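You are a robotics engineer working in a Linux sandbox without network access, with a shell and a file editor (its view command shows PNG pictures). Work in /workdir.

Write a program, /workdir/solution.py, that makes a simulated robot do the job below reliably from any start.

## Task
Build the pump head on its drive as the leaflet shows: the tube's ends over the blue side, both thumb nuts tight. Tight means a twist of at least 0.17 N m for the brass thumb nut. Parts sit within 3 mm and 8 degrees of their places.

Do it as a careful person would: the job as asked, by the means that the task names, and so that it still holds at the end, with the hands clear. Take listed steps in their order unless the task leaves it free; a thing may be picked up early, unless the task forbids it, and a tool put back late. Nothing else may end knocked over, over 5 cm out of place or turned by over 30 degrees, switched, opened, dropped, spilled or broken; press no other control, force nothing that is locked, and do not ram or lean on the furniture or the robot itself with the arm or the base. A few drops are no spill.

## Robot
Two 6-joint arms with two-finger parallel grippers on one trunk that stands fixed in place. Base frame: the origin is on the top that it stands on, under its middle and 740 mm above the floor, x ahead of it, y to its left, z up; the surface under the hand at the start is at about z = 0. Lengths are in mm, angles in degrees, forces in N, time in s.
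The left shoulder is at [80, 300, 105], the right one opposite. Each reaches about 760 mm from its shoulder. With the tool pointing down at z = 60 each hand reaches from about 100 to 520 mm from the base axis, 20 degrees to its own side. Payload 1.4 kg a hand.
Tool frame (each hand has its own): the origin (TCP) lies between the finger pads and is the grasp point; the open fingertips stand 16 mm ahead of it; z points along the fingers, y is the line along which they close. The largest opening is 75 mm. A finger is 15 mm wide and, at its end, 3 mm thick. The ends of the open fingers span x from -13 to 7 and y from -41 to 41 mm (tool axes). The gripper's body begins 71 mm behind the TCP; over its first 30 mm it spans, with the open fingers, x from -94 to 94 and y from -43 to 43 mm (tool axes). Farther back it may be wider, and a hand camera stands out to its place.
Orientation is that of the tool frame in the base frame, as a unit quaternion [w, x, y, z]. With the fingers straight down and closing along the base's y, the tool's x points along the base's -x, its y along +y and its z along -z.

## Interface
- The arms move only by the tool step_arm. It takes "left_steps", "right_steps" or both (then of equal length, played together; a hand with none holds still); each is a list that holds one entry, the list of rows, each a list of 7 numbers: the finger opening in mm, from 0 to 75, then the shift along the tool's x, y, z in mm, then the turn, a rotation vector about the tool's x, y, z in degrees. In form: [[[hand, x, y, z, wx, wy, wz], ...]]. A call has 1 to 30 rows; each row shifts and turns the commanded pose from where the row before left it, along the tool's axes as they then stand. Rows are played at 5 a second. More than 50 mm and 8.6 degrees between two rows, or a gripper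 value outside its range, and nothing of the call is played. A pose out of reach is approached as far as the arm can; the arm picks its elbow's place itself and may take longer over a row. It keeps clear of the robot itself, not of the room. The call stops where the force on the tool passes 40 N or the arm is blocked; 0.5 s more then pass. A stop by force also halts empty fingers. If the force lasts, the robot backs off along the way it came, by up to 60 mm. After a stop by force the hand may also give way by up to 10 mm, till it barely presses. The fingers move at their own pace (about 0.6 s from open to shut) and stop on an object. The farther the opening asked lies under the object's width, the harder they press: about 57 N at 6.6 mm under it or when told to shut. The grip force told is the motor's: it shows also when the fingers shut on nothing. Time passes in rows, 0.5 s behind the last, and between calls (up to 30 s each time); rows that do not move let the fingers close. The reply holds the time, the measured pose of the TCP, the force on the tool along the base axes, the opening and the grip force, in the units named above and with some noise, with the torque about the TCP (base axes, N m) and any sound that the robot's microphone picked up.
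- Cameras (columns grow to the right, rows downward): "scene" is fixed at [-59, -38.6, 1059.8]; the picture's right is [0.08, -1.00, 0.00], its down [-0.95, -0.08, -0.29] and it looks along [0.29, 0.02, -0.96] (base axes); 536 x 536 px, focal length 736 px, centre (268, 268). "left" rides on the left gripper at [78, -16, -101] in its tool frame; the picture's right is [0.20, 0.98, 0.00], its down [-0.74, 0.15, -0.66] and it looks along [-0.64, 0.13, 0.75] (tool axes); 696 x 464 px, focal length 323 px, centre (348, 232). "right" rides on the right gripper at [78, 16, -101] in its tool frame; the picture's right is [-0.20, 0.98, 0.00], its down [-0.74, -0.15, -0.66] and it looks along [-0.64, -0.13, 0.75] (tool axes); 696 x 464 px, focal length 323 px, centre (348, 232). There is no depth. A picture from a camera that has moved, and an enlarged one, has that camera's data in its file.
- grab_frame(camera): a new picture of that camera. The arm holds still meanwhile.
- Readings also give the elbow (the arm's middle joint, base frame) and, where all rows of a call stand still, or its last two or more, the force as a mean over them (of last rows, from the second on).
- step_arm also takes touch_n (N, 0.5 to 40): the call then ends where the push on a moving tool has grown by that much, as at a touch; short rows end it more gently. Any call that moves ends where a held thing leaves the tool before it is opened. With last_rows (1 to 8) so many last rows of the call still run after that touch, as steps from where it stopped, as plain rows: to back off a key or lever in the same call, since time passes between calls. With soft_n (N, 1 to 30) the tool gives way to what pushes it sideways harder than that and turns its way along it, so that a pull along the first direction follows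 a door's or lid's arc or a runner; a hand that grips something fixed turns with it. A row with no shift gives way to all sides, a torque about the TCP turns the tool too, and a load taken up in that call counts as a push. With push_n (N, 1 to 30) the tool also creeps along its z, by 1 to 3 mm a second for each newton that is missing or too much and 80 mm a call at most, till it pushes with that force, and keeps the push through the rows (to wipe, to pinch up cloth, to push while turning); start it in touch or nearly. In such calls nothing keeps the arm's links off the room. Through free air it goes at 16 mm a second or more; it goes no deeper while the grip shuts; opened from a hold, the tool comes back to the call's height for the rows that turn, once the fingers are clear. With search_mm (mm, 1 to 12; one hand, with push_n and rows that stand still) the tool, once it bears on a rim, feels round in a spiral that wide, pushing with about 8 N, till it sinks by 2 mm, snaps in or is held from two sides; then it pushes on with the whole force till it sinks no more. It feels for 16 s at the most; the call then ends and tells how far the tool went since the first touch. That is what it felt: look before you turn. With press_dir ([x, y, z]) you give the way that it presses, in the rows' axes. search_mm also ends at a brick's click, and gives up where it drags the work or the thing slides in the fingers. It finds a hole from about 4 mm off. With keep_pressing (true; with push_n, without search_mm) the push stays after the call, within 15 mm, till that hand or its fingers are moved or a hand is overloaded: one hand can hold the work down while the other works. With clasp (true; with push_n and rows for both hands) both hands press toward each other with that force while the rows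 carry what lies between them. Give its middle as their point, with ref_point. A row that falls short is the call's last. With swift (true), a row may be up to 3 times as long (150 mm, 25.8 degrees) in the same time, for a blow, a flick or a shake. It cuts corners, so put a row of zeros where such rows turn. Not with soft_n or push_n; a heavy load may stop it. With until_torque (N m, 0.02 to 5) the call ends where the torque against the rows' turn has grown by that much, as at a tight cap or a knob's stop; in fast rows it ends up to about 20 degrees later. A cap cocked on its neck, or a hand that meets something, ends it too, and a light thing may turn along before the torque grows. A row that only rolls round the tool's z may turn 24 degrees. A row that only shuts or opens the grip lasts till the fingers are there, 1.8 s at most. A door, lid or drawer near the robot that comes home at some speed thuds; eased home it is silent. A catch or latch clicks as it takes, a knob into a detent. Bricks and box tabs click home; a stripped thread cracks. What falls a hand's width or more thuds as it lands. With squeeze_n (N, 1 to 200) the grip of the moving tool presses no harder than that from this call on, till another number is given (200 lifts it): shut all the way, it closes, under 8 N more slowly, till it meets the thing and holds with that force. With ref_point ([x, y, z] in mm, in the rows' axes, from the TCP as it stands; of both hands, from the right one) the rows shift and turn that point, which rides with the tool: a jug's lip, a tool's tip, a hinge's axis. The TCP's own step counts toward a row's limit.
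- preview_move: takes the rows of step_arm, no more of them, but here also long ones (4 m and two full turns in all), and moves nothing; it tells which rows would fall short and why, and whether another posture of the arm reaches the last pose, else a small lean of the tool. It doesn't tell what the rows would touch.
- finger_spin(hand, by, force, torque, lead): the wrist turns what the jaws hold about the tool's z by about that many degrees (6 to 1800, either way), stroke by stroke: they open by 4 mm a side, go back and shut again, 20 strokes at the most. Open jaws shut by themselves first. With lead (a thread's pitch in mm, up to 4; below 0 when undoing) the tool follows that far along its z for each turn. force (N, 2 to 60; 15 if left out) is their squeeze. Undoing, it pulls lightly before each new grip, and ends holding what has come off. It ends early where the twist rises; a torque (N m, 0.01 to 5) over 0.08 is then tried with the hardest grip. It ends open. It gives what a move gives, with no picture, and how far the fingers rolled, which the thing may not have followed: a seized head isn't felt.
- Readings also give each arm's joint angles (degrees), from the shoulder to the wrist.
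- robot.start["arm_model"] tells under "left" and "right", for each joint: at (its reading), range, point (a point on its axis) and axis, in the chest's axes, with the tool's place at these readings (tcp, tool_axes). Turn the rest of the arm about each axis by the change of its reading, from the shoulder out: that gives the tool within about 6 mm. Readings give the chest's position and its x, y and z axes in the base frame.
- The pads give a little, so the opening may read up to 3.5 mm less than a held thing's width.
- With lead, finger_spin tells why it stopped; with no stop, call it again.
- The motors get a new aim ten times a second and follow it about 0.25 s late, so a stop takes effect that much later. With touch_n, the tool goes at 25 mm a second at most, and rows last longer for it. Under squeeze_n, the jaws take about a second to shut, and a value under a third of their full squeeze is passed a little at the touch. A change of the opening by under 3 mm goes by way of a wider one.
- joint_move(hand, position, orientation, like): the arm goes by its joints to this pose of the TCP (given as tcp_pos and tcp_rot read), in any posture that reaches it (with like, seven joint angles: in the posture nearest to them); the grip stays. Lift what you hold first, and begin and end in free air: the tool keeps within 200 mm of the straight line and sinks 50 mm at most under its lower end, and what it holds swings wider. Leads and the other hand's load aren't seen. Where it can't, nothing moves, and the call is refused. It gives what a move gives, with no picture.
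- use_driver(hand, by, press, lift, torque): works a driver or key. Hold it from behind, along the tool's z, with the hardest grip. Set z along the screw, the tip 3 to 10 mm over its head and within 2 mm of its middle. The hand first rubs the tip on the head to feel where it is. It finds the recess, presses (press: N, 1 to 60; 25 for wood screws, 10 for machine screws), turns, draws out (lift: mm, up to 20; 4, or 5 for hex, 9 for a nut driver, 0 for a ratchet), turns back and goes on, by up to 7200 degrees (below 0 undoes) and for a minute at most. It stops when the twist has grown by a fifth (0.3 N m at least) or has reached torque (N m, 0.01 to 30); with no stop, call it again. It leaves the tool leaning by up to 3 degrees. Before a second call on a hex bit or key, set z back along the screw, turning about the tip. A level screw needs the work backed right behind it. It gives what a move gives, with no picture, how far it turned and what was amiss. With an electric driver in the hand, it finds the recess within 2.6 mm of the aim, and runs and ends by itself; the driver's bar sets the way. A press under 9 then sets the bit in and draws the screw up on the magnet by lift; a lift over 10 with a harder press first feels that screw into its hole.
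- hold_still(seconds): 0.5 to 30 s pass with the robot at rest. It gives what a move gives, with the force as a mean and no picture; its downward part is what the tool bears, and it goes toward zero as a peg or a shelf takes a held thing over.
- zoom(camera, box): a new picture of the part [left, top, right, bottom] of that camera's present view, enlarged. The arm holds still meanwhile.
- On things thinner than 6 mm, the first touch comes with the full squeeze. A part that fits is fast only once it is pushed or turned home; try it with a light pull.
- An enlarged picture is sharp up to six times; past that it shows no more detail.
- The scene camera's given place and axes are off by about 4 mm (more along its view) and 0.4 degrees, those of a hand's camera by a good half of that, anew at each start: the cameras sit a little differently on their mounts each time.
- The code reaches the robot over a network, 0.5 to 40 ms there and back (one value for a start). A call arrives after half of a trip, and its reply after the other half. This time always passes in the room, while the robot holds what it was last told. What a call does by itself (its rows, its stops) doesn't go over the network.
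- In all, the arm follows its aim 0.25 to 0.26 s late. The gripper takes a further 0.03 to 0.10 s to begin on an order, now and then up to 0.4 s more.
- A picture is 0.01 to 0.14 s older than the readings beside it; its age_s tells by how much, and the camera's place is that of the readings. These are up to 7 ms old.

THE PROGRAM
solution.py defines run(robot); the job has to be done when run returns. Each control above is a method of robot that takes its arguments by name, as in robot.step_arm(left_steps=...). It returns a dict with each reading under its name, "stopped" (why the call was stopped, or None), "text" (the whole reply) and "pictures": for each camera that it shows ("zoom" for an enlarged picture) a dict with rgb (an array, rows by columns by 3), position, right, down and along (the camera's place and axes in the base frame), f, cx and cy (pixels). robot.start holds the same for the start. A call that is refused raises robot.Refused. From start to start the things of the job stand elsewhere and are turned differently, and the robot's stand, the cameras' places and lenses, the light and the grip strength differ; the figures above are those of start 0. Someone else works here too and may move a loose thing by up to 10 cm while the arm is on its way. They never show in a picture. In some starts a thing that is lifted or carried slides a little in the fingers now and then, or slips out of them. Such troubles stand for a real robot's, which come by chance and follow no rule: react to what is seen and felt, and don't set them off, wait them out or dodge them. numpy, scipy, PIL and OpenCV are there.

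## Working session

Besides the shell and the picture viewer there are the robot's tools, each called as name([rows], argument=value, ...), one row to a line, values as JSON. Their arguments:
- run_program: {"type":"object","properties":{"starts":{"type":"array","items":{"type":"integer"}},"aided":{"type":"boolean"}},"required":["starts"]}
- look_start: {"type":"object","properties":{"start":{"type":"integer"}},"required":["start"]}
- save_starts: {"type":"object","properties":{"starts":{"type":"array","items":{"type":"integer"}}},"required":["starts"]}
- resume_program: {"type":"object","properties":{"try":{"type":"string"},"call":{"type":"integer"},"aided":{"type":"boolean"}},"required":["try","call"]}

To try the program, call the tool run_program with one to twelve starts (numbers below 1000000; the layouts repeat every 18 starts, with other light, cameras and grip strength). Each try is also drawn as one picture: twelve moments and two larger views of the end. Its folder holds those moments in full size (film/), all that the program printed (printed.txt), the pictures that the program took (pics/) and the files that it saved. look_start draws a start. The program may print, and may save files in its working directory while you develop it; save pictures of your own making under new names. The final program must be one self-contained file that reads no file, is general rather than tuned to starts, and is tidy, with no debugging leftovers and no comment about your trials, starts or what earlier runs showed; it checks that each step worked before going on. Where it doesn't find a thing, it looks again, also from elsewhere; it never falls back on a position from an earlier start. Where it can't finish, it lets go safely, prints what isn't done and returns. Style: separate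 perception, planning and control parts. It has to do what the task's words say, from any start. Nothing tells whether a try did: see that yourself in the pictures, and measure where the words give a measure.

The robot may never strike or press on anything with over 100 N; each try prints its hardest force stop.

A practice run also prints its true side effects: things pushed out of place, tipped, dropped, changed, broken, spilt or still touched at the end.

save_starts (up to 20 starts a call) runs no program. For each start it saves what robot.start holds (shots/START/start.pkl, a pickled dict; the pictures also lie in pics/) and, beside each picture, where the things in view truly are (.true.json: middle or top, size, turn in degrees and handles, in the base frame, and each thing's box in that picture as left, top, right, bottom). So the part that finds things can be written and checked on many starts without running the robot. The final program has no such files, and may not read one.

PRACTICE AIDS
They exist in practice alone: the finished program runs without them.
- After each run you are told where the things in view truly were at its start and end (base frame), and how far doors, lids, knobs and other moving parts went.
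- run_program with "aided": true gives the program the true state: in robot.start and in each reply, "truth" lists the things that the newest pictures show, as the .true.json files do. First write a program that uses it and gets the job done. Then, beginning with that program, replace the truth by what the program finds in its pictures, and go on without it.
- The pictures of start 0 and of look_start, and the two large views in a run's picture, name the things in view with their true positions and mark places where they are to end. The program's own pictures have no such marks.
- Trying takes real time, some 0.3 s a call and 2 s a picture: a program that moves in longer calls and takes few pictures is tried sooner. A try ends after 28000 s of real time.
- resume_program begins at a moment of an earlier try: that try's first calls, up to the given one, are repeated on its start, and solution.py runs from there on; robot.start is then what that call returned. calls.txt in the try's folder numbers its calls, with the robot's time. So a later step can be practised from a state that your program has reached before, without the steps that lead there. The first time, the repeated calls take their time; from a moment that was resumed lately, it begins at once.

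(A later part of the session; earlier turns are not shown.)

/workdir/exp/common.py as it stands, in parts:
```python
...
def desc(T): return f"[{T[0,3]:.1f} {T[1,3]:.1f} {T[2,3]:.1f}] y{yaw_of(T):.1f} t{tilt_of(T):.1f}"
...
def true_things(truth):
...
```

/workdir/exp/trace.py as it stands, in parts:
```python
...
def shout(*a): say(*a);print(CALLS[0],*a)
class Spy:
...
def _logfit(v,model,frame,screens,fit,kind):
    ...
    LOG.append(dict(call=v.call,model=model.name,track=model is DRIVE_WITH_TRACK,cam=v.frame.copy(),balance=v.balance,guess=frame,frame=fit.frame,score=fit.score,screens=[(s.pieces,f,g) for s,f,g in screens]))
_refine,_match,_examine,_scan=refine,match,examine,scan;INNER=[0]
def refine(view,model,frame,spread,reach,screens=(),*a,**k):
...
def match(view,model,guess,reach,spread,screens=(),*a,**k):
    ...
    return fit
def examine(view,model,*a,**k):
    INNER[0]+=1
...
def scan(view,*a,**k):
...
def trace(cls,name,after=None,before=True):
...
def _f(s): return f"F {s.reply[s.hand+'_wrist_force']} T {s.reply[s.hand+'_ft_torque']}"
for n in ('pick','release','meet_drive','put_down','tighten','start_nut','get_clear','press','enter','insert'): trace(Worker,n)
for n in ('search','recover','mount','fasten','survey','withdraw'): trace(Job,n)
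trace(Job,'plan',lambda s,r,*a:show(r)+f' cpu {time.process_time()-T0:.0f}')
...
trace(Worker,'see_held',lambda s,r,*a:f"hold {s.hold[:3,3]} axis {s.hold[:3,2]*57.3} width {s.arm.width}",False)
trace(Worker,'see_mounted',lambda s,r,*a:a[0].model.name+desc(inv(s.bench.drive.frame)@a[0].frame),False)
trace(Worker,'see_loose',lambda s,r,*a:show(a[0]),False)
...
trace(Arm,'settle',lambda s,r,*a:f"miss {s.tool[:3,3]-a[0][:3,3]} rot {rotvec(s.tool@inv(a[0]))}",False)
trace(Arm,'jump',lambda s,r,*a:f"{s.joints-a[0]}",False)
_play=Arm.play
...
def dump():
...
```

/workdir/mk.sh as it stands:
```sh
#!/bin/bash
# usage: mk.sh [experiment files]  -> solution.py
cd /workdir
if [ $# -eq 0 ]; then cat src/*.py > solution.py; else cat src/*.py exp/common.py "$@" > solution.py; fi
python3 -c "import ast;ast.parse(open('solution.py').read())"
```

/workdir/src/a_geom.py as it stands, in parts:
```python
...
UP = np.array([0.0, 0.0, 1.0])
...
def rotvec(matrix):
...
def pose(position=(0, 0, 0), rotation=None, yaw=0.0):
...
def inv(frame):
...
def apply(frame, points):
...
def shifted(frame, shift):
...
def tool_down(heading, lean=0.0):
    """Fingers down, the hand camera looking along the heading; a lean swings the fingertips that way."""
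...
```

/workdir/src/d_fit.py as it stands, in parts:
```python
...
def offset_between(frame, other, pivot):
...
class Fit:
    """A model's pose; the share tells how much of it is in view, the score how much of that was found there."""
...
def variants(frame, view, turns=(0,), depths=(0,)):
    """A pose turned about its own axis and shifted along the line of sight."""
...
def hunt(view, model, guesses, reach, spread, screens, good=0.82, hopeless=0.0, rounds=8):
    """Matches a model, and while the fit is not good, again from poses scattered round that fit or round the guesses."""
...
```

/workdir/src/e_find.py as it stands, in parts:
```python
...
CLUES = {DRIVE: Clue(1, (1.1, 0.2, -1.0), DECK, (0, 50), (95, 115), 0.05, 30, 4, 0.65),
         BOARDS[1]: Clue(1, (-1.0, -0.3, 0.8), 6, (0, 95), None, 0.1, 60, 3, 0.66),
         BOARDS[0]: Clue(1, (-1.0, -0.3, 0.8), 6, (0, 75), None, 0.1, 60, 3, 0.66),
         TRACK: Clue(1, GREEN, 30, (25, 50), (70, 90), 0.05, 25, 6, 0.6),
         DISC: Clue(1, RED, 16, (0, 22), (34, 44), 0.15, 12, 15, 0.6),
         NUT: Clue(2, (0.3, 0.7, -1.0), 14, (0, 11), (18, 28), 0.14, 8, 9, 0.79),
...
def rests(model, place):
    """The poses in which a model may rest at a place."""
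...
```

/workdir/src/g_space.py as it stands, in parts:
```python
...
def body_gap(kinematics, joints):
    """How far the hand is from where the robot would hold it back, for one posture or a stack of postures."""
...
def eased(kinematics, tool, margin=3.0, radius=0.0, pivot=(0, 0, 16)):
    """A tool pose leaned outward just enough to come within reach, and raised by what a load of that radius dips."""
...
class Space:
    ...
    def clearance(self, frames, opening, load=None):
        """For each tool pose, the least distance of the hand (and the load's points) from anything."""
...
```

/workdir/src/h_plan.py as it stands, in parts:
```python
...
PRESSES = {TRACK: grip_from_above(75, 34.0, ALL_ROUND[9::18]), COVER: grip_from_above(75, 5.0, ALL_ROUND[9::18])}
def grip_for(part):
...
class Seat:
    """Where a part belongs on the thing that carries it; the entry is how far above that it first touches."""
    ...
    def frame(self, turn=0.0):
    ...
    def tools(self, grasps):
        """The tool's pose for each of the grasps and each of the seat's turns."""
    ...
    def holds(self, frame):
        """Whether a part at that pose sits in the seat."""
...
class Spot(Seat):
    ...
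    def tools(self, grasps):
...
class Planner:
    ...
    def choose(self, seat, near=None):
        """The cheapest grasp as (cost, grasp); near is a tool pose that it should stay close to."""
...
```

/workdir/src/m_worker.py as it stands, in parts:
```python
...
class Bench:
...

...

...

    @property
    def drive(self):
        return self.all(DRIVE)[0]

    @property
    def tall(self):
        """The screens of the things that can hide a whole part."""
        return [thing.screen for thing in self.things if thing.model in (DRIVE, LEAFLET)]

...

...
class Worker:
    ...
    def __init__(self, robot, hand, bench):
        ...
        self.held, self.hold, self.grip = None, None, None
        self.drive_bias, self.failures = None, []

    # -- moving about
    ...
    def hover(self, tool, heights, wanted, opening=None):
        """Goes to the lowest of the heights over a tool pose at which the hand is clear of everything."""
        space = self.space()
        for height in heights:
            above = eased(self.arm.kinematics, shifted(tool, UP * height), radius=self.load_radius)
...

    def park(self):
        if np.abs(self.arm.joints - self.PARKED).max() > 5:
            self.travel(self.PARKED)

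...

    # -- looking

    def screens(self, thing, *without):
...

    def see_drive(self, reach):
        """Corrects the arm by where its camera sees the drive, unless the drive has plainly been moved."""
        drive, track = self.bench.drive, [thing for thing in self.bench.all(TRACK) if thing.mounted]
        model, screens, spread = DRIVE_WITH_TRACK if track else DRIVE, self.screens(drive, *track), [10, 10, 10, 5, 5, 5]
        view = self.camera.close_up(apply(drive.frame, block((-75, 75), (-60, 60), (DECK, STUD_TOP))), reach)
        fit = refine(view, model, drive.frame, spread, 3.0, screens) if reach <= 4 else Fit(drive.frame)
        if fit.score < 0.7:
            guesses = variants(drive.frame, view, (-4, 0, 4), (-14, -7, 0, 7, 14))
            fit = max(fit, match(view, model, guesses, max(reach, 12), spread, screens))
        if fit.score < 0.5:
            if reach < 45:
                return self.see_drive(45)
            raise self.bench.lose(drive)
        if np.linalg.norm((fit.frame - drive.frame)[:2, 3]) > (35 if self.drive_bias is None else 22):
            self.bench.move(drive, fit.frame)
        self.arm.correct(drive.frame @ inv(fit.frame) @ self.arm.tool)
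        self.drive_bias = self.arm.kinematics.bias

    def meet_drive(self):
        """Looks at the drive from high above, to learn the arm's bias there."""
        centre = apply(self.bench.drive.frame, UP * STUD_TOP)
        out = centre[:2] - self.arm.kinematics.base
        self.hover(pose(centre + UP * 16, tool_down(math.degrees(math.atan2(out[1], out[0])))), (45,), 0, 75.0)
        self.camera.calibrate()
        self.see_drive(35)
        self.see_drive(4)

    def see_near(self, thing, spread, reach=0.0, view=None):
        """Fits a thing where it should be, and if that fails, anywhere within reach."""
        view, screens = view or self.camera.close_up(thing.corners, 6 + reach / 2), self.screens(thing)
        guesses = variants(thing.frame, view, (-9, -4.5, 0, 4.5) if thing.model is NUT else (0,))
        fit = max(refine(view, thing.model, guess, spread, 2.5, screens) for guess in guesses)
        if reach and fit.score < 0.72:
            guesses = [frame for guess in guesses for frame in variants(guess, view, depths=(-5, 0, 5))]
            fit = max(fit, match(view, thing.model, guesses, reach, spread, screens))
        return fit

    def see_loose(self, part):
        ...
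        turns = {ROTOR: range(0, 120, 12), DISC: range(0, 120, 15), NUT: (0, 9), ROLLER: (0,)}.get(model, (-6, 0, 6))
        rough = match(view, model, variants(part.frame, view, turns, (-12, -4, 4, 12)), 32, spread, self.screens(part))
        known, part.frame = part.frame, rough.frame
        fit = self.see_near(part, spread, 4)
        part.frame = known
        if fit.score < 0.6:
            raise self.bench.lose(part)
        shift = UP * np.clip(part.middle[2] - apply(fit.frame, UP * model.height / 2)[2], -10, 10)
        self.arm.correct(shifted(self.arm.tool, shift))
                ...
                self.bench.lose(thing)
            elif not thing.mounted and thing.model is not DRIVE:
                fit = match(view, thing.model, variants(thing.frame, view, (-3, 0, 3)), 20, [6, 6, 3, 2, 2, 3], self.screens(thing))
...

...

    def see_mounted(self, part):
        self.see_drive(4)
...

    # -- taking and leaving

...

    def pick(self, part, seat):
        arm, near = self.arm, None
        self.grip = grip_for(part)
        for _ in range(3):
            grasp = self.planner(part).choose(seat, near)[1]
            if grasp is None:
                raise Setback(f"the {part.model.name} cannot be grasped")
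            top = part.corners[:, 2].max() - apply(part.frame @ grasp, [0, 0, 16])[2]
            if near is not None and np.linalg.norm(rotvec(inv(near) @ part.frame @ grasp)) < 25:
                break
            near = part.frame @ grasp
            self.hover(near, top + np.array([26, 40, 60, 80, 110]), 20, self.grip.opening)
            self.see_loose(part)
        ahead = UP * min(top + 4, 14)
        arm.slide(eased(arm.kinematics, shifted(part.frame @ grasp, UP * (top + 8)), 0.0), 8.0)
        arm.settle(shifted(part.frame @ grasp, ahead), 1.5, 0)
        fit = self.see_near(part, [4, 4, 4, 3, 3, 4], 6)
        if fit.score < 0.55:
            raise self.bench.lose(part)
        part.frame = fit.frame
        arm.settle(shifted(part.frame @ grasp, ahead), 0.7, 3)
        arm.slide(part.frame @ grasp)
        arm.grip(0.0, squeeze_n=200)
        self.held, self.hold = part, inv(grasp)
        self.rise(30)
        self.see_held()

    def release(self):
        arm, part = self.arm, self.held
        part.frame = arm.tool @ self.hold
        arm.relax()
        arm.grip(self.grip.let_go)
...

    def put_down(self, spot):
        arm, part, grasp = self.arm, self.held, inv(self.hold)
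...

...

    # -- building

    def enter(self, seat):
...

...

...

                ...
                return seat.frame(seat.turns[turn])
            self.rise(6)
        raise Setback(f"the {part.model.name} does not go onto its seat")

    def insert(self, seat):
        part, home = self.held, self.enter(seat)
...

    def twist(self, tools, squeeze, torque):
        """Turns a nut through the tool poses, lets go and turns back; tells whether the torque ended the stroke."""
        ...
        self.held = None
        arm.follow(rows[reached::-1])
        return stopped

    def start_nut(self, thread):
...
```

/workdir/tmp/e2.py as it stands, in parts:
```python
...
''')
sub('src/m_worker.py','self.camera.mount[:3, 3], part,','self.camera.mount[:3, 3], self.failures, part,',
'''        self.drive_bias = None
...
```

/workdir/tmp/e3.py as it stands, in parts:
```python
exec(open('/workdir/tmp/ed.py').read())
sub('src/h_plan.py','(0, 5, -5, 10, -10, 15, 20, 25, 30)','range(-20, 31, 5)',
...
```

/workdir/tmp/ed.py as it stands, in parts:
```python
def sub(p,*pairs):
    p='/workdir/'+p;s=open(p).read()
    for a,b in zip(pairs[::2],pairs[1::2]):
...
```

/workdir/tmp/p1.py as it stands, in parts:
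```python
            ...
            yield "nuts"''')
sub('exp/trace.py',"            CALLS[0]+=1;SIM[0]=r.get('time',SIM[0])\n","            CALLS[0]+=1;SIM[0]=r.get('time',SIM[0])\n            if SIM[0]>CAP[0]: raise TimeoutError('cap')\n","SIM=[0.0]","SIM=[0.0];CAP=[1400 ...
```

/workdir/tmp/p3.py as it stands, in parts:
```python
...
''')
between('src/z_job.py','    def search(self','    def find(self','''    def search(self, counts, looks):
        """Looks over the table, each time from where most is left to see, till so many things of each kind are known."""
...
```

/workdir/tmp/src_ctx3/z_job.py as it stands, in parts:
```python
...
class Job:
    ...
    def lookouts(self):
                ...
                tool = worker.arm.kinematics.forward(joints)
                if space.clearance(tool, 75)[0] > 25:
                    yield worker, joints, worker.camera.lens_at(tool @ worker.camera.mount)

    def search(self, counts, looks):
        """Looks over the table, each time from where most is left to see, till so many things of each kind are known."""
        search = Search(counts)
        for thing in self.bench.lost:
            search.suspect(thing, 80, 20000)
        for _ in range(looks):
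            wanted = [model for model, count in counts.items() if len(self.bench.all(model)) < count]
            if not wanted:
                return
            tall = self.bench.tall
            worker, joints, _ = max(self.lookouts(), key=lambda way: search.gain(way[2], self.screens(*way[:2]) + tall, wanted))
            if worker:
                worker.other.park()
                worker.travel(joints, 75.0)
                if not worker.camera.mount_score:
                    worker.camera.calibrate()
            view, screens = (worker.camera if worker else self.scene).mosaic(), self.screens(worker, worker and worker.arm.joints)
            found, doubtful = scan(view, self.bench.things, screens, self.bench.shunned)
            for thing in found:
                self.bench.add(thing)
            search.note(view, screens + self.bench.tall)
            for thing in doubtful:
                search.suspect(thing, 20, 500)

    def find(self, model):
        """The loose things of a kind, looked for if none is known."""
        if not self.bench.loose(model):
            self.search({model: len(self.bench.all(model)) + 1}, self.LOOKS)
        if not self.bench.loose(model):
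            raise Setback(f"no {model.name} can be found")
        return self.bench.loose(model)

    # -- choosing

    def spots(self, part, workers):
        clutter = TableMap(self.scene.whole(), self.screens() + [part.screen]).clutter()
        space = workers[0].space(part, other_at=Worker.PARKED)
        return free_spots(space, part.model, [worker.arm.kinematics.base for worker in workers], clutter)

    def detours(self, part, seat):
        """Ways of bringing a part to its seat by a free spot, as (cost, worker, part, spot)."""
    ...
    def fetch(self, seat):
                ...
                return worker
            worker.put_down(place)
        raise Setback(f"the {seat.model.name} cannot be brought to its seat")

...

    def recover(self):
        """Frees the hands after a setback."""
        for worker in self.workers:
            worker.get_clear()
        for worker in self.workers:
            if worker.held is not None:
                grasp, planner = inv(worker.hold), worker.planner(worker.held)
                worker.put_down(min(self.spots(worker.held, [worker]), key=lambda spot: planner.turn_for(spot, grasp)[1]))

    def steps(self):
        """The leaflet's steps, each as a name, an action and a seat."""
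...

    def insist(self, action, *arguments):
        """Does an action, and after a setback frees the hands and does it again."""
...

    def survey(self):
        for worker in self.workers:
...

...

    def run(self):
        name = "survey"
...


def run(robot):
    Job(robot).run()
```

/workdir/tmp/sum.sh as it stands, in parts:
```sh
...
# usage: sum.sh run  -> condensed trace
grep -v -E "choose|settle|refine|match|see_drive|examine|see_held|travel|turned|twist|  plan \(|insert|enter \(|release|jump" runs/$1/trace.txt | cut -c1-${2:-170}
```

```bash
cd /workdir; cat > tmp/e4.py <<'E'
exec(open('/workdir/tmp/ed.py').read())
W='src/m_worker.py'
sub(W,'''    @property
    def tall(self):''','''    @property
    def drive_looks(self):
        """The model that the drive is followed by, and the mounted track if that is a part of it."""
        track = [thing for thing in self.all(TRACK) if thing.mounted]
        return DRIVE_WITH_TRACK if track else DRIVE, track

    @property
    def tall(self):''',
'''        self.drive_bias, self.failures = None, []
''','''        self.drive_bias, self.taken_at = None, None
        self.target, self.failures = None, []
''',
'''        space = self.space()
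        for height in heights:''','''        self.target, space = tool, self.space()
        for height in heights:''',
'''    def park(self):
''','''    def park(self):
        self.target = None
''',
'''    # -- looking
''','''    def lift(self):
        """Rises off the table, and over the studs where the hand is at the drive."""
        tool, level = self.arm.tool, 35.0
        lowest = apply(tool, [[0, 0, 16]] if self.held is None else self.load)[:, 2].min()
        if any(drive.distance(tool[:3, 3] * [1, 1, 0] + UP * 20) < 5 for drive in self.bench.all(DRIVE)):
            level = STUD_TOP + 15
        if lowest < level:
            self.rise(max(level - lowest, 25))

    # -- looking
''')
between(W,'    def see_drive(','    def see_near(','''    def see_drive(self, reach):
        """Corrects the arm by where its camera sees the drive, unless that has plainly been moved; gives the offset."""
        drive, (model, track) = self.bench.drive, self.bench.drive_looks
        screens, spread = self.screens(drive, *track), [10, 10, 10, 5, 5, 5]
        view = self.camera.close_up(apply(drive.frame, block((-75, 75), (-60, 60), (DECK, STUD_TOP))), reach)
        fit = refine(view, model, drive.frame, spread, 3.0, screens) if reach <= 4 else Fit(drive.frame)
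        if fit.score < 0.7:
            turns = range(-40, 41, 4) if reach > 50 else (-4, 0, 4)
            guesses = variants(drive.frame, view, turns, (-14, -7, 0, 7, 14))
            fit = max(fit, hunt(view, model, guesses, max(reach, 12), spread, screens, 0.82 if reach > 20 else 0.68))
        offset = np.linalg.norm(offset_between(drive.frame, fit.frame, UP * DECK)[:2])
        if fit.score < (0.55 if offset < 8 else 0.66):
            if reach > 50:
                raise Setback("the drive is not where it was")
            return self.see_drive(45 if reach < 35 else 110)
        if offset > (55 if self.drive_bias is None else 30):
            self.bench.move(drive, fit.frame)
        self.arm.correct(drive.frame @ inv(fit.frame) @ self.arm.tool)
        self.drive_bias = self.arm.kinematics.bias
        return offset

    def meet_drive(self):
        """Looks at the drive from high above, to learn the arm's bias there; gives how far off the drive seemed."""
        kinematics, centre, in_view = self.arm.kinematics, apply(self.bench.drive.frame, UP * DECK), np.array([-20, 0, 135])
        kinematics.bias, self.drive_bias = np.zeros(6), None
        out = centre[:2] - kinematics.base
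        turn = tool_down(math.degrees(math.atan2(out[1], out[0])))
        self.travel(self.arm.posture(eased(kinematics, pose(centre - turn @ in_view, turn), pivot=in_view)), 75.0)
        self.camera.calibrate()
        offset = self.see_drive(40)
        self.see_drive(4)
        return offset

''')
sub(W,'''            fit = max(fit, match(view, thing.model, guesses, reach, spread, screens))
        return fit
''','''            fit = max(fit, hunt(view, thing.model, guesses, reach, spread, screens, 0.68))
        return fit
''',
'''        rough = match(view, model, variants(part.frame, view, turns, (-12, -4, 4, 12)), 32, spread, self.screens(part))
''','''        rough = hunt(view, model, variants(part.frame, view, turns, (-12, -4, 4, 12)), 36, spread, self.screens(part))
        if rough.score < 0.75:
            foot = part.middle * [1, 1, 0] + UP * part.corners[:, 2].min()
            rough = max(rough, hunt(view, model, rests(model, foot), 36, spread, self.screens(part)))
''',
'''        if fit.score < 0.6:
            raise self.bench.lose(part)
        shift =''','''        if fit.score < 0.62:
            raise self.bench.lose(part)
        shift =''',
'''            elif not thing.mounted and thing.model is not DRIVE:''','''            elif not thing.mounted and thing.model not in (DRIVE, LEAFLET):''')
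between(W,'    def see_mounted(','    # -- taking and leaving','''    def see_placed(self, part):
        """Measures a part that has been let go on the drive."""
        self.see_drive(4)
        fit = self.see_near(part, [2, 2, 3, 3, 3, 5], 8)
        if fit.score < 0.5:
            raise self.bench.lose(part)
        part.frame = fit.frame

''')
between(W,'    def pick(','    def release(','''    def pick(self, part, seat):
        arm, near = self.arm, None
        for _ in range(3):
            self.grip = grip_for(part)
            grasp = self.planner(part).choose(seat, near)[1]
            if grasp is None or part.lying and not isinstance(seat, Spot):
                raise Setback(f"the {part.model.name} cannot be grasped as it lies")
            top = part.corners[:, 2].max() - apply(part.frame @ grasp, [0, 0, 16])[2]
            if near is not None and np.linalg.norm(rotvec(inv(near) @ part.frame @ grasp)) < 25:
                break
            near = part.frame @ grasp
            self.hover(near, top + np.array([26, 40, 60, 80, 110]), 20, self.grip.opening)
            self.see_loose(part)
        else:
            raise Setback(f"the {part.model.name} looks different from each side")
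        self.target, ahead = part.frame @ grasp, UP * min(top + 4, 14)
        arm.slide(eased(arm.kinematics, shifted(self.target, UP * (top + 8)), 0.0), 8.0)
        arm.settle(shifted(self.target, ahead), 1.5, 0)
        fit = self.see_near(part, [4, 4, 4, 3, 3, 4], 6)
        if fit.score < 0.55:
            raise self.bench.lose(part)
        part.frame = fit.frame
        arm.settle(shifted(part.frame @ grasp, ahead), 0.7, 3)
        if arm.lower(part.frame @ grasp) > 4.5:
            raise Setback(f"the fingers do not get down beside the {part.model.name}")
        arm.grip(0.0, squeeze_n=200)
        self.held, self.hold, self.taken_at = part, inv(arm.tool) @ part.frame, (arm.tool, part.frame)
        self.lift()
        self.see_held()

''')
between(W,'    def put_down(','    # -- building','''    def leave(self, tool, frame):
        """Sets the held part down with the tool at a pose; the part comes to rest at the frame."""
        arm, part = self.arm, self.held
        self.hover(tool, (30, 45, 65), 20)
        arm.slide(eased(arm.kinematics, shifted(tool, UP * 12), 0.0, self.load_radius), 8.0)
        arm.slide(shifted(tool, UP * -5), 3.0)
        self.release()
        part.frame = frame

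    def put_down(self, spots):
        """Leaves the held part on the best of the spots, or where it was taken if none is in reach."""
        grasp, planner = inv(self.hold), self.planner(self.held)
        options = [(*planner.turn_for(spot, grasp)[::-1], spot) for spot in spots]
        cost, turn, spot = min(options, key=first, default=(np.inf, None, None))
        if cost == np.inf:
            return self.leave(*self.taken_at)
        return self.leave(spot.tools(grasp[None])[0, turn], spot.frame(spot.turns[turn]))

    def get_clear(self):
        """Stops pressing and rises after a setback; a part that has left the hand counts as lost."""
        arm = self.arm
        if self.target is not None:
            self.failures.append(self.target)
        self.target = None
        arm.relax()
        if not self.holding:
            if self.held in self.bench.things:
                self.held.frame = arm.tool @ self.hold
                self.bench.lose(self.held)
            self.held = None
            arm.grip(min(arm.width + 10, 75.0) if arm.opening == 0 else arm.opening)
        self.lift()

''')
sub(W,'''            self.rise(6)
''','''            self.rise(16)
''')
between(W,'    def insert(','    def twist(','''    def press(self, seat, depth):
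        """Presses a part home with the tips of the open fingers, aiming so far below its top."""
        arm, tool = self.arm, self.planner(Thing(seat.model, seat.frame())).pressing_tool(seat)
        self.hover(tool, (30, 45), 8, 75.0)
        self.see_drive(10)
        arm.settle(shifted(tool, UP * 14), 1.0, 2)
        arm.slide(shifted(tool, UP * -depth), 3.0)
        arm.relax()
        self.rise(35)

    def insert(self, seat):
        """Puts the held part into its seat, presses it home if it may have stuck on the studs, and checks it."""
        part, home = self.held, self.enter(seat)
        if part.frame[2, 3] - home[2, 3] > self.grip.drop + 1:
            self.arm.slide(shifted(home, UP * (self.grip.drop - 1.5)) @ inv(self.hold), 3.0)
        self.release()
        part.frame = home
        for depth in (8, 16, 28) if self.grip.drop else (0, 8, 20) if part.model in PRESSES else (0,):
            if depth:
                self.press(seat, depth)
            self.see_placed(part)
            if seat.holds(part.frame):
                part.mounted = True
                return
        raise Setback(f"the {part.model.name} does not sit right")

''')
sub(W,'''        arm.follow(rows[reached::-1])
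        return stopped
''','''        arm.follow(rows[reached::-1])
        return "torque" in (stopped or "")
''')
s=open('/workdir/'+W).read().replace('see_mounted','see_placed');open('/workdir/'+W,'w').write(s)
J='src/z_job.py'
between(J,'    def search(','    # -- choosing','''    def search(self, counts, looks):
        """Looks over the table, each time from where most is left to see, till so many things of each kind are known.

        Gives the doubtful things that were seen.
        """
        search, doubtful = Search(counts), []
        for thing in self.bench.lost:
            search.suspect(thing, 80, 20000)
        for _ in range(looks):
            wanted = [model for model, count in counts.items() if len(self.bench.all(model)) < count]
            if not wanted:
                break
            tall = self.bench.tall
            worker, joints, _ = max(self.lookouts(), key=lambda way: search.gain(way[2], self.screens(*way[:2]) + tall, wanted))
            if worker:
                worker.other.park()
                worker.travel(joints, 75.0)
                if not worker.camera.mount_score:
                    worker.camera.calibrate()
            view, screens = (worker.camera if worker else self.scene).mosaic(), self.screens(worker, worker and worker.arm.joints)
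            found, unsure = scan(view, self.bench.things, screens, self.bench.shunned)
            for thing in found:
                self.bench.add(thing)
            search.note(view, screens + self.bench.tall)
            for thing in unsure:
                search.suspect(thing, 20, 500)
            doubtful += unsure
        return doubtful

    def find(self, model):
        """The loose things of a kind. If none is known they are looked for, and at last the likeliest is taken on trust."""
        if not self.bench.loose(model):
            doubtful = self.search({model: len(self.bench.all(model)) + 1}, self.LOOKS)
            doubtful = [thing for thing in doubtful if thing.model is model]
            if doubtful and not self.bench.loose(model):
                self.bench.add(max(doubtful, key=lambda thing: sum(map(thing.repeats, doubtful))))
        if not self.bench.loose(model):
            self.bench.not_there.clear()
            raise Setback(f"no {model.name} can be found")
        return self.bench.loose(model)

    def locate_drive(self):
        """Measures the drive anew with the scene camera; a bare drive that is not nearby is looked for everywhere."""
        self.withdraw()
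        drive, (model, track) = self.find(DRIVE)[0], self.bench.drive_looks
        view = self.scene.close_up(drive.corners, 110)
        poses = variants(drive.frame, view, range(-40, 41, 4))
        fit = examine(view, model, poses, 110, self.screens() + self.bench.screens(drive, *track))
        if fit.score > CLUES[DRIVE].sure:
            self.bench.move(drive, fit.frame)
        elif not any(thing.mounted for thing in self.bench.things):
            self.bench.lose(drive)
            self.bench.not_there.pop()
            self.find(DRIVE)

''')
sub(J,'''                if space.clearance(tool, 75)[0] > 25:''','''                if space.clearance(tool, 75)[0] > 25 and body_gap(worker.arm.kinematics, joints) > 15:''',
'''        worker.other.park()
        if worker.drive_bias is None:
            worker.meet_drive()
''','''        """Makes a worker ready: the other one out of the way, and its own bias known."""
        worker.other.park()
        if worker.drive_bias is None and worker.meet_drive() > 28:
            self.locate_drive()
            worker.meet_drive()
''','''            worker.put_down(place)
''','''            worker.put_down([place])
''')
between(J,'    def recover(','    def steps(','''    def recover(self):
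        """Frees the hands after a setback."""
        for worker in self.workers:
            worker.get_clear()
        for worker in self.workers:
            if worker.held is not None:
                worker.put_down(self.spots(worker.held, [worker]))

''')
between(J,'    def insist(','    def survey(','''    def insist(self, action, *arguments, anew=True):
        """Does an action; after a setback frees the hands, takes its bearings anew and does it again."""
        for attempt in range(self.ATTEMPTS):
            try:
                if attempt:
                    self.recover()
                if attempt and anew:
                    self.locate_drive()
                    for worker in self.workers:
                        worker.drive_bias = None
                return action(*arguments)
            except Setback as setback:
                trouble = setback
        raise trouble

''')
between(J,'    def run(self):','def run(robot)','''    def finish(self):
        self.recover()
        self.withdraw()

    def run(self):
        name = "survey"
        try:
            self.insist(self.survey)
            for name, action, seat in self.steps():
                self.insist(action, seat)
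        except Setback as setback:
            print(f"Not done: {name} and all after it, because {setback}.")
        try:
            self.insist(self.finish, anew=False)
        except Setback as setback:
            print(f"The hands are not parked, because {setback}.")


''')
sub('exp/trace.py','_refine,_match,_examine,_scan=refine,match,examine,scan','_refine,_match,_examine,_scan,_hunt=refine,match,examine,scan,hunt',
'def examine(','''def hunt(view,model,guess,reach,spread,screens=(),*a,**k):
    INNER[0]+=1
    try: fit=_hunt(view,model,guess,reach,spread,screens,*a,**k)
    finally: INNER[0]-=1
    if not INNER[0]: _logfit(view,model,guess[len(guess)//2],screens,fit,'hunt')
    return fit
def examine(''',"'see_mounted'","'see_placed'","'survey','withdraw')","'survey','withdraw','locate_drive')",
"trace(Arm,'jump'","""trace(Arm,'lower',lambda s,r,*a:f"{r:.1f}",False)
trace(Arm,'slide',lambda s,r,*a:f"miss {s.tool[:3,3]-a[0][:3,3]} {_f(s)}",False)
trace(Arm,'jump'""")
E
python3 tmp/e4.py; sed -i 's/settle|refine/settle|slide|lower|hunt|refine/' tmp/sum.sh; ./mk.sh exp/trace.py exp/full.py; grep -n -E "see_mounted|release|see_drive ->|mount \(" runs/021_start38/trace.txt | sed 's/  */ /g' | grep -B6 -A3 "track" | cut -c1-150; grep -n -E "^ *(23[5-9]|24[0-9]|25[0-2]) " runs/021_start38/calls.txt
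```

```text
399: 211 258s mount (seat[ 0. 0. 58.])
420: 226 281s l see_drive -> bias [ 0.45 1.99 -2.15 1.29 2.84 -1.14]
426: 231 286s l see_drive -> bias [ 0.48 2.32 -2.56 1.67 3.26 -0.77]
432: 240 297s l see_drive -> bias [ 0.14 1.77 -1.86 1.05 2.99 -1.16]
436: 242 300s l release ()
439: 246 304s l see_drive -> bias [ 1.67 1.65 0.74 -1.25 5.46 0.14]
441: 247 304s l see_mounted -> track[-0.3 -0.3 58.5] y-0.3 t0.3
442: 247 304s mount (seat[ 0. 0. 92.])
465: 262 324s l see_drive -> bias [ 1.89 -0.26 2.41 -2.91 4.61 0.45]
472: 268 331s l see_drive -> bias [ 2.2 -1.39 3.82 -4.62 5.45 1.39]
235:235 292.2 s step_arm
236:236 293.8 s step_arm
237:237 295.3 s step_arm
238:238 297.0 s step_arm
239:239 297.0 s zoom
240:240 297.1 s zoom
241:241 300.1 s step_arm
242:242 301.0 s step_arm
243:243 302.1 s step_arm
244:244 303.7 s step_arm
245:245 303.7 s zoom
246:246 304.4 s zoom
247:247 308.5 s step_arm
248:248 308.5 s grab_frame
249:249 308.7 s zoom
250:250 310.4 s step_arm
251:251 312.0 s step_arm
252:252 312.0 s zoom
```

```bash
cd /workdir; grep -n -E "see_mounted -> track|release" runs/021_start46/trace.txt | sed 's/  */ /g' | cut -c1-150; grep -c REFUSED runs/021_start46/trace.txt; cat >> exp/trace.py <<'E'
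STATES=[]
_insist=Job.insist
def _insisting(s,action,*a,**k):
    if a:
        STATES.append(dict(call=CALLS[0],things=[(t.model.name,t.frame,t.mounted) for t in s.bench.things],span=s.bench.span,
            workers=[dict(drive_bias=w.drive_bias,bias=w.arm.kinematics.bias,mount=w.camera.mount,score=w.camera.mount_score,aim=w.arm.aim,opening=w.arm.opening) for w in s.workers]))
        pickle.dump(dict(start=s.scene.robot.start,states=STATES),open('states.pkl','wb'))
    return _insist(s,action,*a,**k)
Job.insist=_insisting
E
cat > exp/press.py <<'E'
import json,glob,traceback
def run(robot):
    start=38 if robot.start['time']<320 else 46
    first=pickle.load(open(f'/workdir/shots/{start}/start.pkl','rb'))
    robot=Spy(robot);robot.start=first
    J=Job(robot);bench=J.bench;T={}
    for f in glob.glob(f'/workdir/shots/{start}/pics/*.true.json'):
        for t in json.load(open(f))['things']: T[t['name'],tuple(t['centre'])]=t
    bench.things=[t for t in true_things(T.values()) if t.model not in (ROLLER,ROTOR,DISC,TRACK)]
    drive=bench.drive
    for m,off in ((ROTOR,(0,0,DECK)),(DISC,(0,0,DECK+24)),(TRACK,(0,0,DECK))):
        t=Thing(m,drive.frame@pose(off));t.mounted=m is not TRACK;bench.things.append(t)
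    r=robot.hold_still(seconds=0.5)
    for w in J.workers: w.arm.read(r);w.arm.aim=w.arm.joints;w.arm.opening=float(min(75,round(w.arm.width)));w.arm.jump(w.arm.joints)
    L=max(J.workers,key=lambda w:np.abs(w.arm.joints-w.PARKED).max())
    seat=Seat(TRACK,drive,(0,0,DECK),46)
    try:
        L.meet_drive();L.see_placed(t);shout(desc(inv(seat.frame())@t.frame))
        for depth in (8,16,28):
            t.frame=seat.frame()
            L.press(seat,depth);L.see_placed(t);shout(depth,desc(inv(seat.frame())@t.frame))
        t.mounted=True
        J.locate_drive();J.locate_drive();shout(desc(drive.frame))
        J.insist(J.mount,Seat(COVER, drive, (0, 0, DECK + 34), 12))
        J.withdraw()
    except Exception: shout(traceback.format_exc()[-900:])
    dump()
E
./mk.sh exp/trace.py exp/press.py
```

```text
87: 87 115s l release ()
173: 123 160s l release ()
257: 160 206s l release ()
341: 197 252s l release ()
387: 230 290s l release ()
438: 255 324s l release ()
536: 354 444s l release ()
631: 454 565s l release ()
636: 459 569s l see_mounted -> track[-0.1 0.0 58.1] y0.2 t0.3
690: 504 634s r release ()
780: 695 850s r release ()
831: 744 911s l release ()
1055: 896 1104s l release ()
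1194: 999 1228s l release ()
1336:1100 1352s l release ()
0
```

save_starts(starts=[38,46])

```text
shots/38: start.pkl, pics/000_scene.true.json, pics/000_right.true.json, pics/000_left.true.json
shots/46: start.pkl, pics/000_scene.true.json, pics/000_right.true.json, pics/000_left.true.json
```

resume_program(try="021_start38", call=244)

```text
start 38: the program ran to its end; ended at 402 s after 81 calls; force stops 0; side effects: none; picture: runs/025_start38/film.png
truly, at the start (base frame, mm): spare pump drive middle [343.0, 147.0, 53.0], turned 155.0 degrees; pump rotor middle [171.0, 398.0, 16.0], turned -36.0 degrees; pump roller middle [414.0, 316.0, 8.0], turned 89.0 degrees; pump roller middle [396.0, 269.0, 8.0], turned 172.0 degrees; pump roller middle [173.0, 191.0, 8.0], turned 171.0 degrees; roller keeper disc middle [317.0, 319.0, 18.0], turned -110.0 degrees; tube track middle [-11.0, -119.0, 17.0], turned -71.0 degrees; pump head cover middle [282.0, -1.0, 15.0], turned 2.0 degrees; brass thumb nut middle [325.0, -282.0, 8.0], turned -90.0 degrees; brass thumb nut middle [339.0, -223.0, 14.0], turned 31.0 degrees; rotor parts board middle [285.0, 367.0, 8.0], turned -90.0 degrees; pump housing board middle [290.0, -129.0, 8.0], turned -83.0 degrees; pump leaflet middle [574.0, 135.0, 133.0], turned -87.0 degrees; yellow spill cloth middle [476.0, 584.0, 21.0], its own corners [[498.0, 619.0, 3.0], [463.0, 688.0, 14.0], [392.0, 554.0, 3.0], [527.0, 462.0, 3.0]], 36% lying open
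truly, at the end (base frame, mm): spare pump drive middle [343.0, 147.0, 53.0], turned 155.0 degrees; pump rotor middle [343.0, 147.0, 74.0], turned 155.0 degrees; pump roller middle [333.0, 161.0, 74.0], turned 148.0 degrees; pump roller middle [361.0, 149.0, 74.0], turned 173.0 degrees; roller keeper disc middle [343.0, 147.0, 86.0], turned -85.0 degrees; tube track middle [346.0, 154.0, 75.0], turned 155.0 degrees; pump head cover middle [344.0, 147.0, 104.0], turned -25.0 degrees; brass thumb nut middle [325.0, -282.0, 8.0], turned -90.0 degrees; brass thumb nut middle [339.0, -223.0, 14.0], turned 31.0 degrees; rotor parts board middle [285.0, 367.0, 8.0], turned -90.0 degrees; pump housing board middle [290.0, -129.0, 8.0], turned -83.0 degrees; pump leaflet middle [574.0, 135.0, 133.0], turned -87.0 degrees; yellow spill cloth middle [476.0, 584.0, 21.0], its own corners [[498.0, 619.0, 3.0], [463.0, 688.0, 14.0], [392.0, 554.0, 3.0], [527.0, 462.0, 3.0]], 36% lying open
9 [0.6 0.6 7.7] y0.4 t2.4
19 8 [0.3 -0.5 0.2] y0.1 t0.8
29 16 [0.3 -0.5 0.1] y0.1 t0.7
39 28 [0.3 -0.5 0.1] y0.1 t0.6
42 [349.9 148.7 -0.0] y155.3 t0.0
81 cpu 8 sim 401.9
```

```bash
cd /workdir; sed 's/  */ /g' runs/025_start38/trace.txt | cut -c1-170 | head -75
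```

```text
 2 305s l jump -> [-0.11 -0.01 0.06 -0.06 -0.01 -0.11]
 3 306s r jump -> [0. 0. 0. 0. 0. 0.]
 3 306s l meet_drive ()
 4 310s l travel -> q [29. 9. 81. 84. 91. -0.] at [312. 164. 184.]
 5 310s match fingertips s0.90 v1.0 pic5 moved [ 5.3 -1.9 -5.4 -0.1 -0. 0.1]
 6 310s hunt drive s0.80 v0.7 pic6 moved [-0.5 8.3 0.8 3.2 0.7 1.7]
 6 310s l see_drive -> bias [ 1.49 1.08 -1.11 0.94 3.12 -0.47]
 7 310s refine drive s0.83 v0.6 pic7 moved [ 0.1 0.1 0.1 -0. -0.1 0. ]
 7 310s l see_drive -> bias [ 1.46 0.94 -0.91 0.78 3.11 -0.53]
 8 310s refine drive s0.84 v0.6 pic8 moved [-0. -0. -0. 0. -0. 0.]
 8 310s l see_drive -> bias [ 1.48 0.93 -0.91 0.78 3.12 -0.52]
 9 310s refine track s0.13 v0.9 pic9 moved [0.6 0.3 2.1 0.5 0.6 0.2]
 9 310s hunt track s0.82 v0.9 pic9 moved [ 0.3 -0.1 7.7 2.1 -1.2 0.4]
 9 310s l see_placed -> track[0.6 0.6 65.7] y0.4 t2.4
 9 310s [0.6 0.6 7.7] y0.4 t2.4
 9 310s l press (seat[ 0. 0. 58.] 8)
 10 314s l travel -> q [ 35. 11. 88. 79. 87. -78.] at [344. 149. 144.]
 11 314s hunt drive s0.88 v0.5 pic11 moved [-0.8 1.4 -0.5 -0.6 -0. -0.4]
 11 314s l see_drive -> bias [ 0.82 0.61 -0.73 0.79 2.56 -0.75]
 14 319s l settle -> miss [-0.2 0.13 -3.98] rot [0.48 0.22 0.17]
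 15 321s l slide -> miss [ 0.07 0.55 16.02] F [1.3, -1.5, 12.4] T [0.04, 0.29, 0.09]
 17 323s l slide -> miss [-0.55 1.46 -1.8 ] F [-0.7, 0.6, -0.6] T [0.01, -0.02, 0.02]
 18 323s refine drive s0.95 v0.5 pic18 moved [ 0.3 -1.5 0.4 0.2 0.1 0.2]
 18 323s l see_drive -> bias [ 1.19 0.9 -0.95 0.88 2.7 -0.6 ]
 19 323s refine track s0.79 v0.9 pic19 moved [ 0.3 -0.7 0.2 0.8 -0. 0.1]
 19 323s l see_placed -> track[0.3 -0.5 58.2] y0.1 t0.8
 19 323s 8 [0.3 -0.5 0.2] y0.1 t0.8
 19 323s l press (seat[ 0. 0. 58.] 16)
 20 324s l travel -> q [ 35. 11. 89. 78. 88. -78.] at [343. 147. 141.]
 21 324s hunt drive s0.96 v0.5 pic21 moved [-0.1 -0.2 -0. -0.1 -0.1 0.1]
 21 324s l see_drive -> bias [ 1.21 0.78 -0.83 0.8 2.67 -0.68]
 24 329s l settle -> miss [-0.28 -0.41 -0.4 ] rot [-0.28 -0.48 -0.12]
 25 332s l slide -> miss [-0.26 -0.03 15.52] F [1.1, -1.3, 11.2] T [0.13, 0.41, 0.06]
 27 335s l slide -> miss [-1.09 1.44 -3.98] F [-0.3, -0.1, -1.3] T [0.0, -0.04, 0.01]
 28 335s refine drive s0.95 v0.5 pic28 moved [ 0.2 0.6 0.3 0. -0. -0.2]
 28 335s l see_drive -> bias [ 1.12 0.81 -0.79 0.72 2.7 -0.61]
 29 335s refine track s0.81 v0.9 pic29 moved [ 0.3 -0.7 0.1 0.7 0. 0.1]
 29 335s l see_placed -> track[0.3 -0.5 58.1] y0.1 t0.7
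 29 335s 16 [0.3 -0.5 0.1] y0.1 t0.7
 29 335s l press (seat[ 0. 0. 58.] 28)
 30 336s l travel -> q [ 35. 11. 90. 79. 88. -78.] at [342. 148. 139.]
 31 336s hunt drive s0.95 v0.5 pic31 moved [-0. 0.2 -0.3 -0. 0. -0. ]
 31 336s l see_drive -> bias [ 1.08 0.84 -0.89 0.82 2.69 -0.61]
 34 341s l settle -> miss [-0.47 0.07 -0.55] rot [-0.04 -0.62 -0.18]
 35 344s l slide -> miss [ 0.02 0.24 28.02] F [0.8, -2.7, 19.9] T [0.28, 0.73, 0.07]
 37 347s l slide -> miss [-1.1 0.43 -3.99] F [-0.5, 0.7, -0.9] T [-0.01, -0.04, -0.02]
 38 347s refine drive s0.96 v0.5 pic38 moved [-0.2 0.1 0.2 -0. 0.1 -0.1]
 38 347s l see_drive -> bias [ 1.04 0.88 -0.9 0.84 2.65 -0.59]
 39 347s refine track s0.80 v0.9 pic39 moved [ 0.3 -0.7 0.1 0.6 0. 0.1]
 39 347s l see_placed -> track[0.3 -0.5 58.1] y0.1 t0.6
 39 347s 28 [0.3 -0.5 0.1] y0.1 t0.6
 39 347s locate_drive ()
 39 347s withdraw ()
 40 351s l travel -> q [ -7. -28. 100. 81. 90. -0.] at [237. 328. 237.]
 41 351s examine drive s0.92 v1.0 [349.3 148.7 0.3] y155.4 t0.3
 41 351s locate_drive ()
 41 351s withdraw ()
 42 351s examine drive s0.91 v1.0 [349.9 148.7 -0.6] y155.3 t0.2
 42 351s [349.9 148.7 -0.0] y155.3 t0.0
 42 351s mount (seat[ 0. 0. 92.])
 42 351s plan (seat[ 0. 0. 92.])
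 42 351s choose -> 1.0 3.6 lean 0
 42 351s choose -> -1.0 6.8 lean 30
 42 351s plan -> (left cover[282.0 -1.0 3.5] y2.0 t0.0 seat[ 0. 0. 92.]) cpu 6
 42 351s l pick (cover[282.0 -1.0 3.5] y2.0 t0.0 seat[ 0. 0. 92.])
 42 351s choose -> 1.0 3.6 lean 0
 43 358s l travel -> q [53. 32. 74. 72. 88. -3.] at [284. -1. 74.]
 44 358s hunt cover s0.94 v0.8 pic44 moved [-6.3 -1.3 3.5 -5.8 -0.2 0.5]
 45 358s refine cover s0.94 v0.8 pic45 moved [ 0.1 0.1 0.1 -0.1 0.2 -0.2]
 45 358s match housing board s0.85 v0.7 pic44 moved [ 2.5 -4.5 0.1 -0.7 -0.6 -0.3]
 45 358s l see_loose -> cover[277.0 -4.9 3.6] y2.3 t5.8
 45 358s choose -> 1.0 0.6 lean 0
 46 360s l slide -> miss [-0.56 0.52 -4.11] F [1.4, -3.2, 0.7] T [0.03, 0.02, 0.02]
 47 361s l settle -> miss [-1.83 1.84 -2.9 ] rot [ 0.44 0.13 -0.38]
 48 361s refine cover s0.87 v0.8 pic48 moved [-0.5 -0.9 -0.1 0.2 -0. -0.2]
```

```bash
cd /workdir; python3 - <<'E'
s=open('/workdir/exp/press.py').read()
i=s.index("        for depth in");j=s.index("    except Exception")
open('/workdir/exp/press2.py','w').write(s[:i]+'''        arm=L.arm;tool=L.planner(t).pressing_tool(seat)
        L.hover(tool,(30,45),8,75.0);L.see_drive(10);arm.settle(shifted(tool,UP*14),1.0,2)
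        for z in (10,6,2,-2,-5,-8,-8,-12,-16,-20):
            arm.slide(shifted(tool,UP*z),3.0);shout(z,(arm.tool-tool)[:3,3],_f(arm))
            if z in (2,-8,-20): L.camera.whole()
        arm.relax();shout((arm.tool-tool)[:3,3],_f(arm));L.camera.whole()
        L.rise(35);t.frame=seat.frame();L.see_placed(t);shout(desc(inv(seat.frame())@t.frame))
'''+s[j:])
E
./mk.sh exp/trace.py exp/press2.py
```

```text
(no output)
```

resume_program(try="021_start38", call=244)

```text
start 38: the program ran to its end; ended at 329 s after 31 calls; force stops 0; side effects: none; picture: runs/026_start38/film.png
truly, at the start (base frame, mm): spare pump drive middle [343.0, 147.0, 53.0], turned 155.0 degrees; pump rotor middle [171.0, 398.0, 16.0], turned -36.0 degrees; pump roller middle [414.0, 316.0, 8.0], turned 89.0 degrees; pump roller middle [396.0, 269.0, 8.0], turned 172.0 degrees; pump roller middle [173.0, 191.0, 8.0], turned 171.0 degrees; roller keeper disc middle [317.0, 319.0, 18.0], turned -110.0 degrees; tube track middle [-11.0, -119.0, 17.0], turned -71.0 degrees; pump head cover middle [282.0, -1.0, 15.0], turned 2.0 degrees; brass thumb nut middle [325.0, -282.0, 8.0], turned -90.0 degrees; brass thumb nut middle [339.0, -223.0, 14.0], turned 31.0 degrees; rotor parts board middle [285.0, 367.0, 8.0], turned -90.0 degrees; pump housing board middle [290.0, -129.0, 8.0], turned -83.0 degrees; pump leaflet middle [574.0, 135.0, 133.0], turned -87.0 degrees; yellow spill cloth middle [476.0, 584.0, 21.0], its own corners [[498.0, 619.0, 3.0], [463.0, 688.0, 14.0], [392.0, 554.0, 3.0], [527.0, 462.0, 3.0]], 36% lying open
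truly, at the end (base frame, mm): spare pump drive middle [343.0, 147.0, 53.0], turned 155.0 degrees; pump rotor middle [343.0, 147.0, 74.0], turned 156.0 degrees; pump roller middle [333.0, 161.0, 75.0], turned 148.0 degrees; pump roller middle [361.0, 149.0, 75.0], turned 174.0 degrees; roller keeper disc middle [343.0, 147.0, 87.0], turned -84.0 degrees; tube track middle [346.0, 154.0, 83.0], turned 155.0 degrees; pump head cover middle [282.0, -1.0, 15.0], turned 2.0 degrees; brass thumb nut middle [325.0, -282.0, 8.0], turned -90.0 degrees; brass thumb nut middle [339.0, -223.0, 14.0], turned 31.0 degrees; pump leaflet middle [574.0, 135.0, 133.0], turned -87.0 degrees; rotor parts board middle [285.0, 367.0, 8.0], turned -90.0 degrees; pump housing board middle [290.0, -129.0, 8.0], turned -83.0 degrees
9 [0.4 0.5 7.5] y-0.0 t2.5
13 10 [-0.91 -0.87  8.71] F [-0.5, -0.4, 5.3] T [-0.03, 0.11, 0.05]
14 6 [-0.71 -0.57  8.71] F [1.8, -2.9, 6.8] T [-0.03, 0.18, 0.06]
15 2 [-0.91 -0.47  8.43] F [1.1, -1.9, 9.3] T [0.0, 0.27, 0.03]
17 -2 [-1.11  0.04  8.04] F [0.7, -0.9, 11.1] T [0.03, 0.26, 0.11]
18 -5 [-1.11  0.03  7.85] F [0.4, -1.5, 12.6] T [0.01, 0.29, 0.09]
19 -8 [-1.32  0.34  7.56] F [-1.0, -1.5, 12.2] T [0.06, 0.31, 0.04]
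21 -8 [-1.32  0.44  7.56] F [-1.1, -1.6, 13.1] T [-0.02, 0.27, 0.1]
23 -12 [-1.41  0.43  7.5 ] F [0.1, -2.4, 15.3] T [0.07, 0.43, 0.09]
24 -16 [-1.42  0.54  7.39] F [1.0, -2.1, 17.1] T [0.14, 0.59, 0.11]
25 -20 [-1.82  0.53  7.53] F [-0.6, -3.0, 19.1] T [0.21, 0.75, 0.09]
27 [-2.02  0.13  9.23] F [0.6, -0.7, 4.2] T [0.06, 0.23, 0.01]
31 [-0.1 0.1 8.3] y-0.0 t2.8
31 cpu 2 sim 329.0
```

```bash
cd /workdir; ls runs/026_start38/pics | head -40; python3 - <<'E'
from PIL import Image
import glob
fs=sorted(glob.glob('/workdir/runs/026_start38/pics/*.png'))
ims=[Image.open(f).convert('RGB') for f in fs[-8:]]
W=Image.new('RGB',(696*2,464*2))
for i,k in enumerate((1,2,6,7)): W.paste(ims[k].resize((696,464)),(i%2*696,i//2*464))
W.save('/workdir/tmp/a.png')
E
```

```text
281_zoom.json
281_zoom.png
282_zoom.json
282_zoom.png
283_zoom.json
283_zoom.png
284_zoom.json
284_zoom.png
285_zoom.json
285_zoom.png
287_zoom.json
287_zoom.png
293_left.json
293_left.png
297_left.json
297_left.png
299_left.json
299_left.png
303_left.json
303_left.png
305_left.json
305_left.png
307_zoom.json
307_zoom.png
308_zoom.json
308_zoom.png
```

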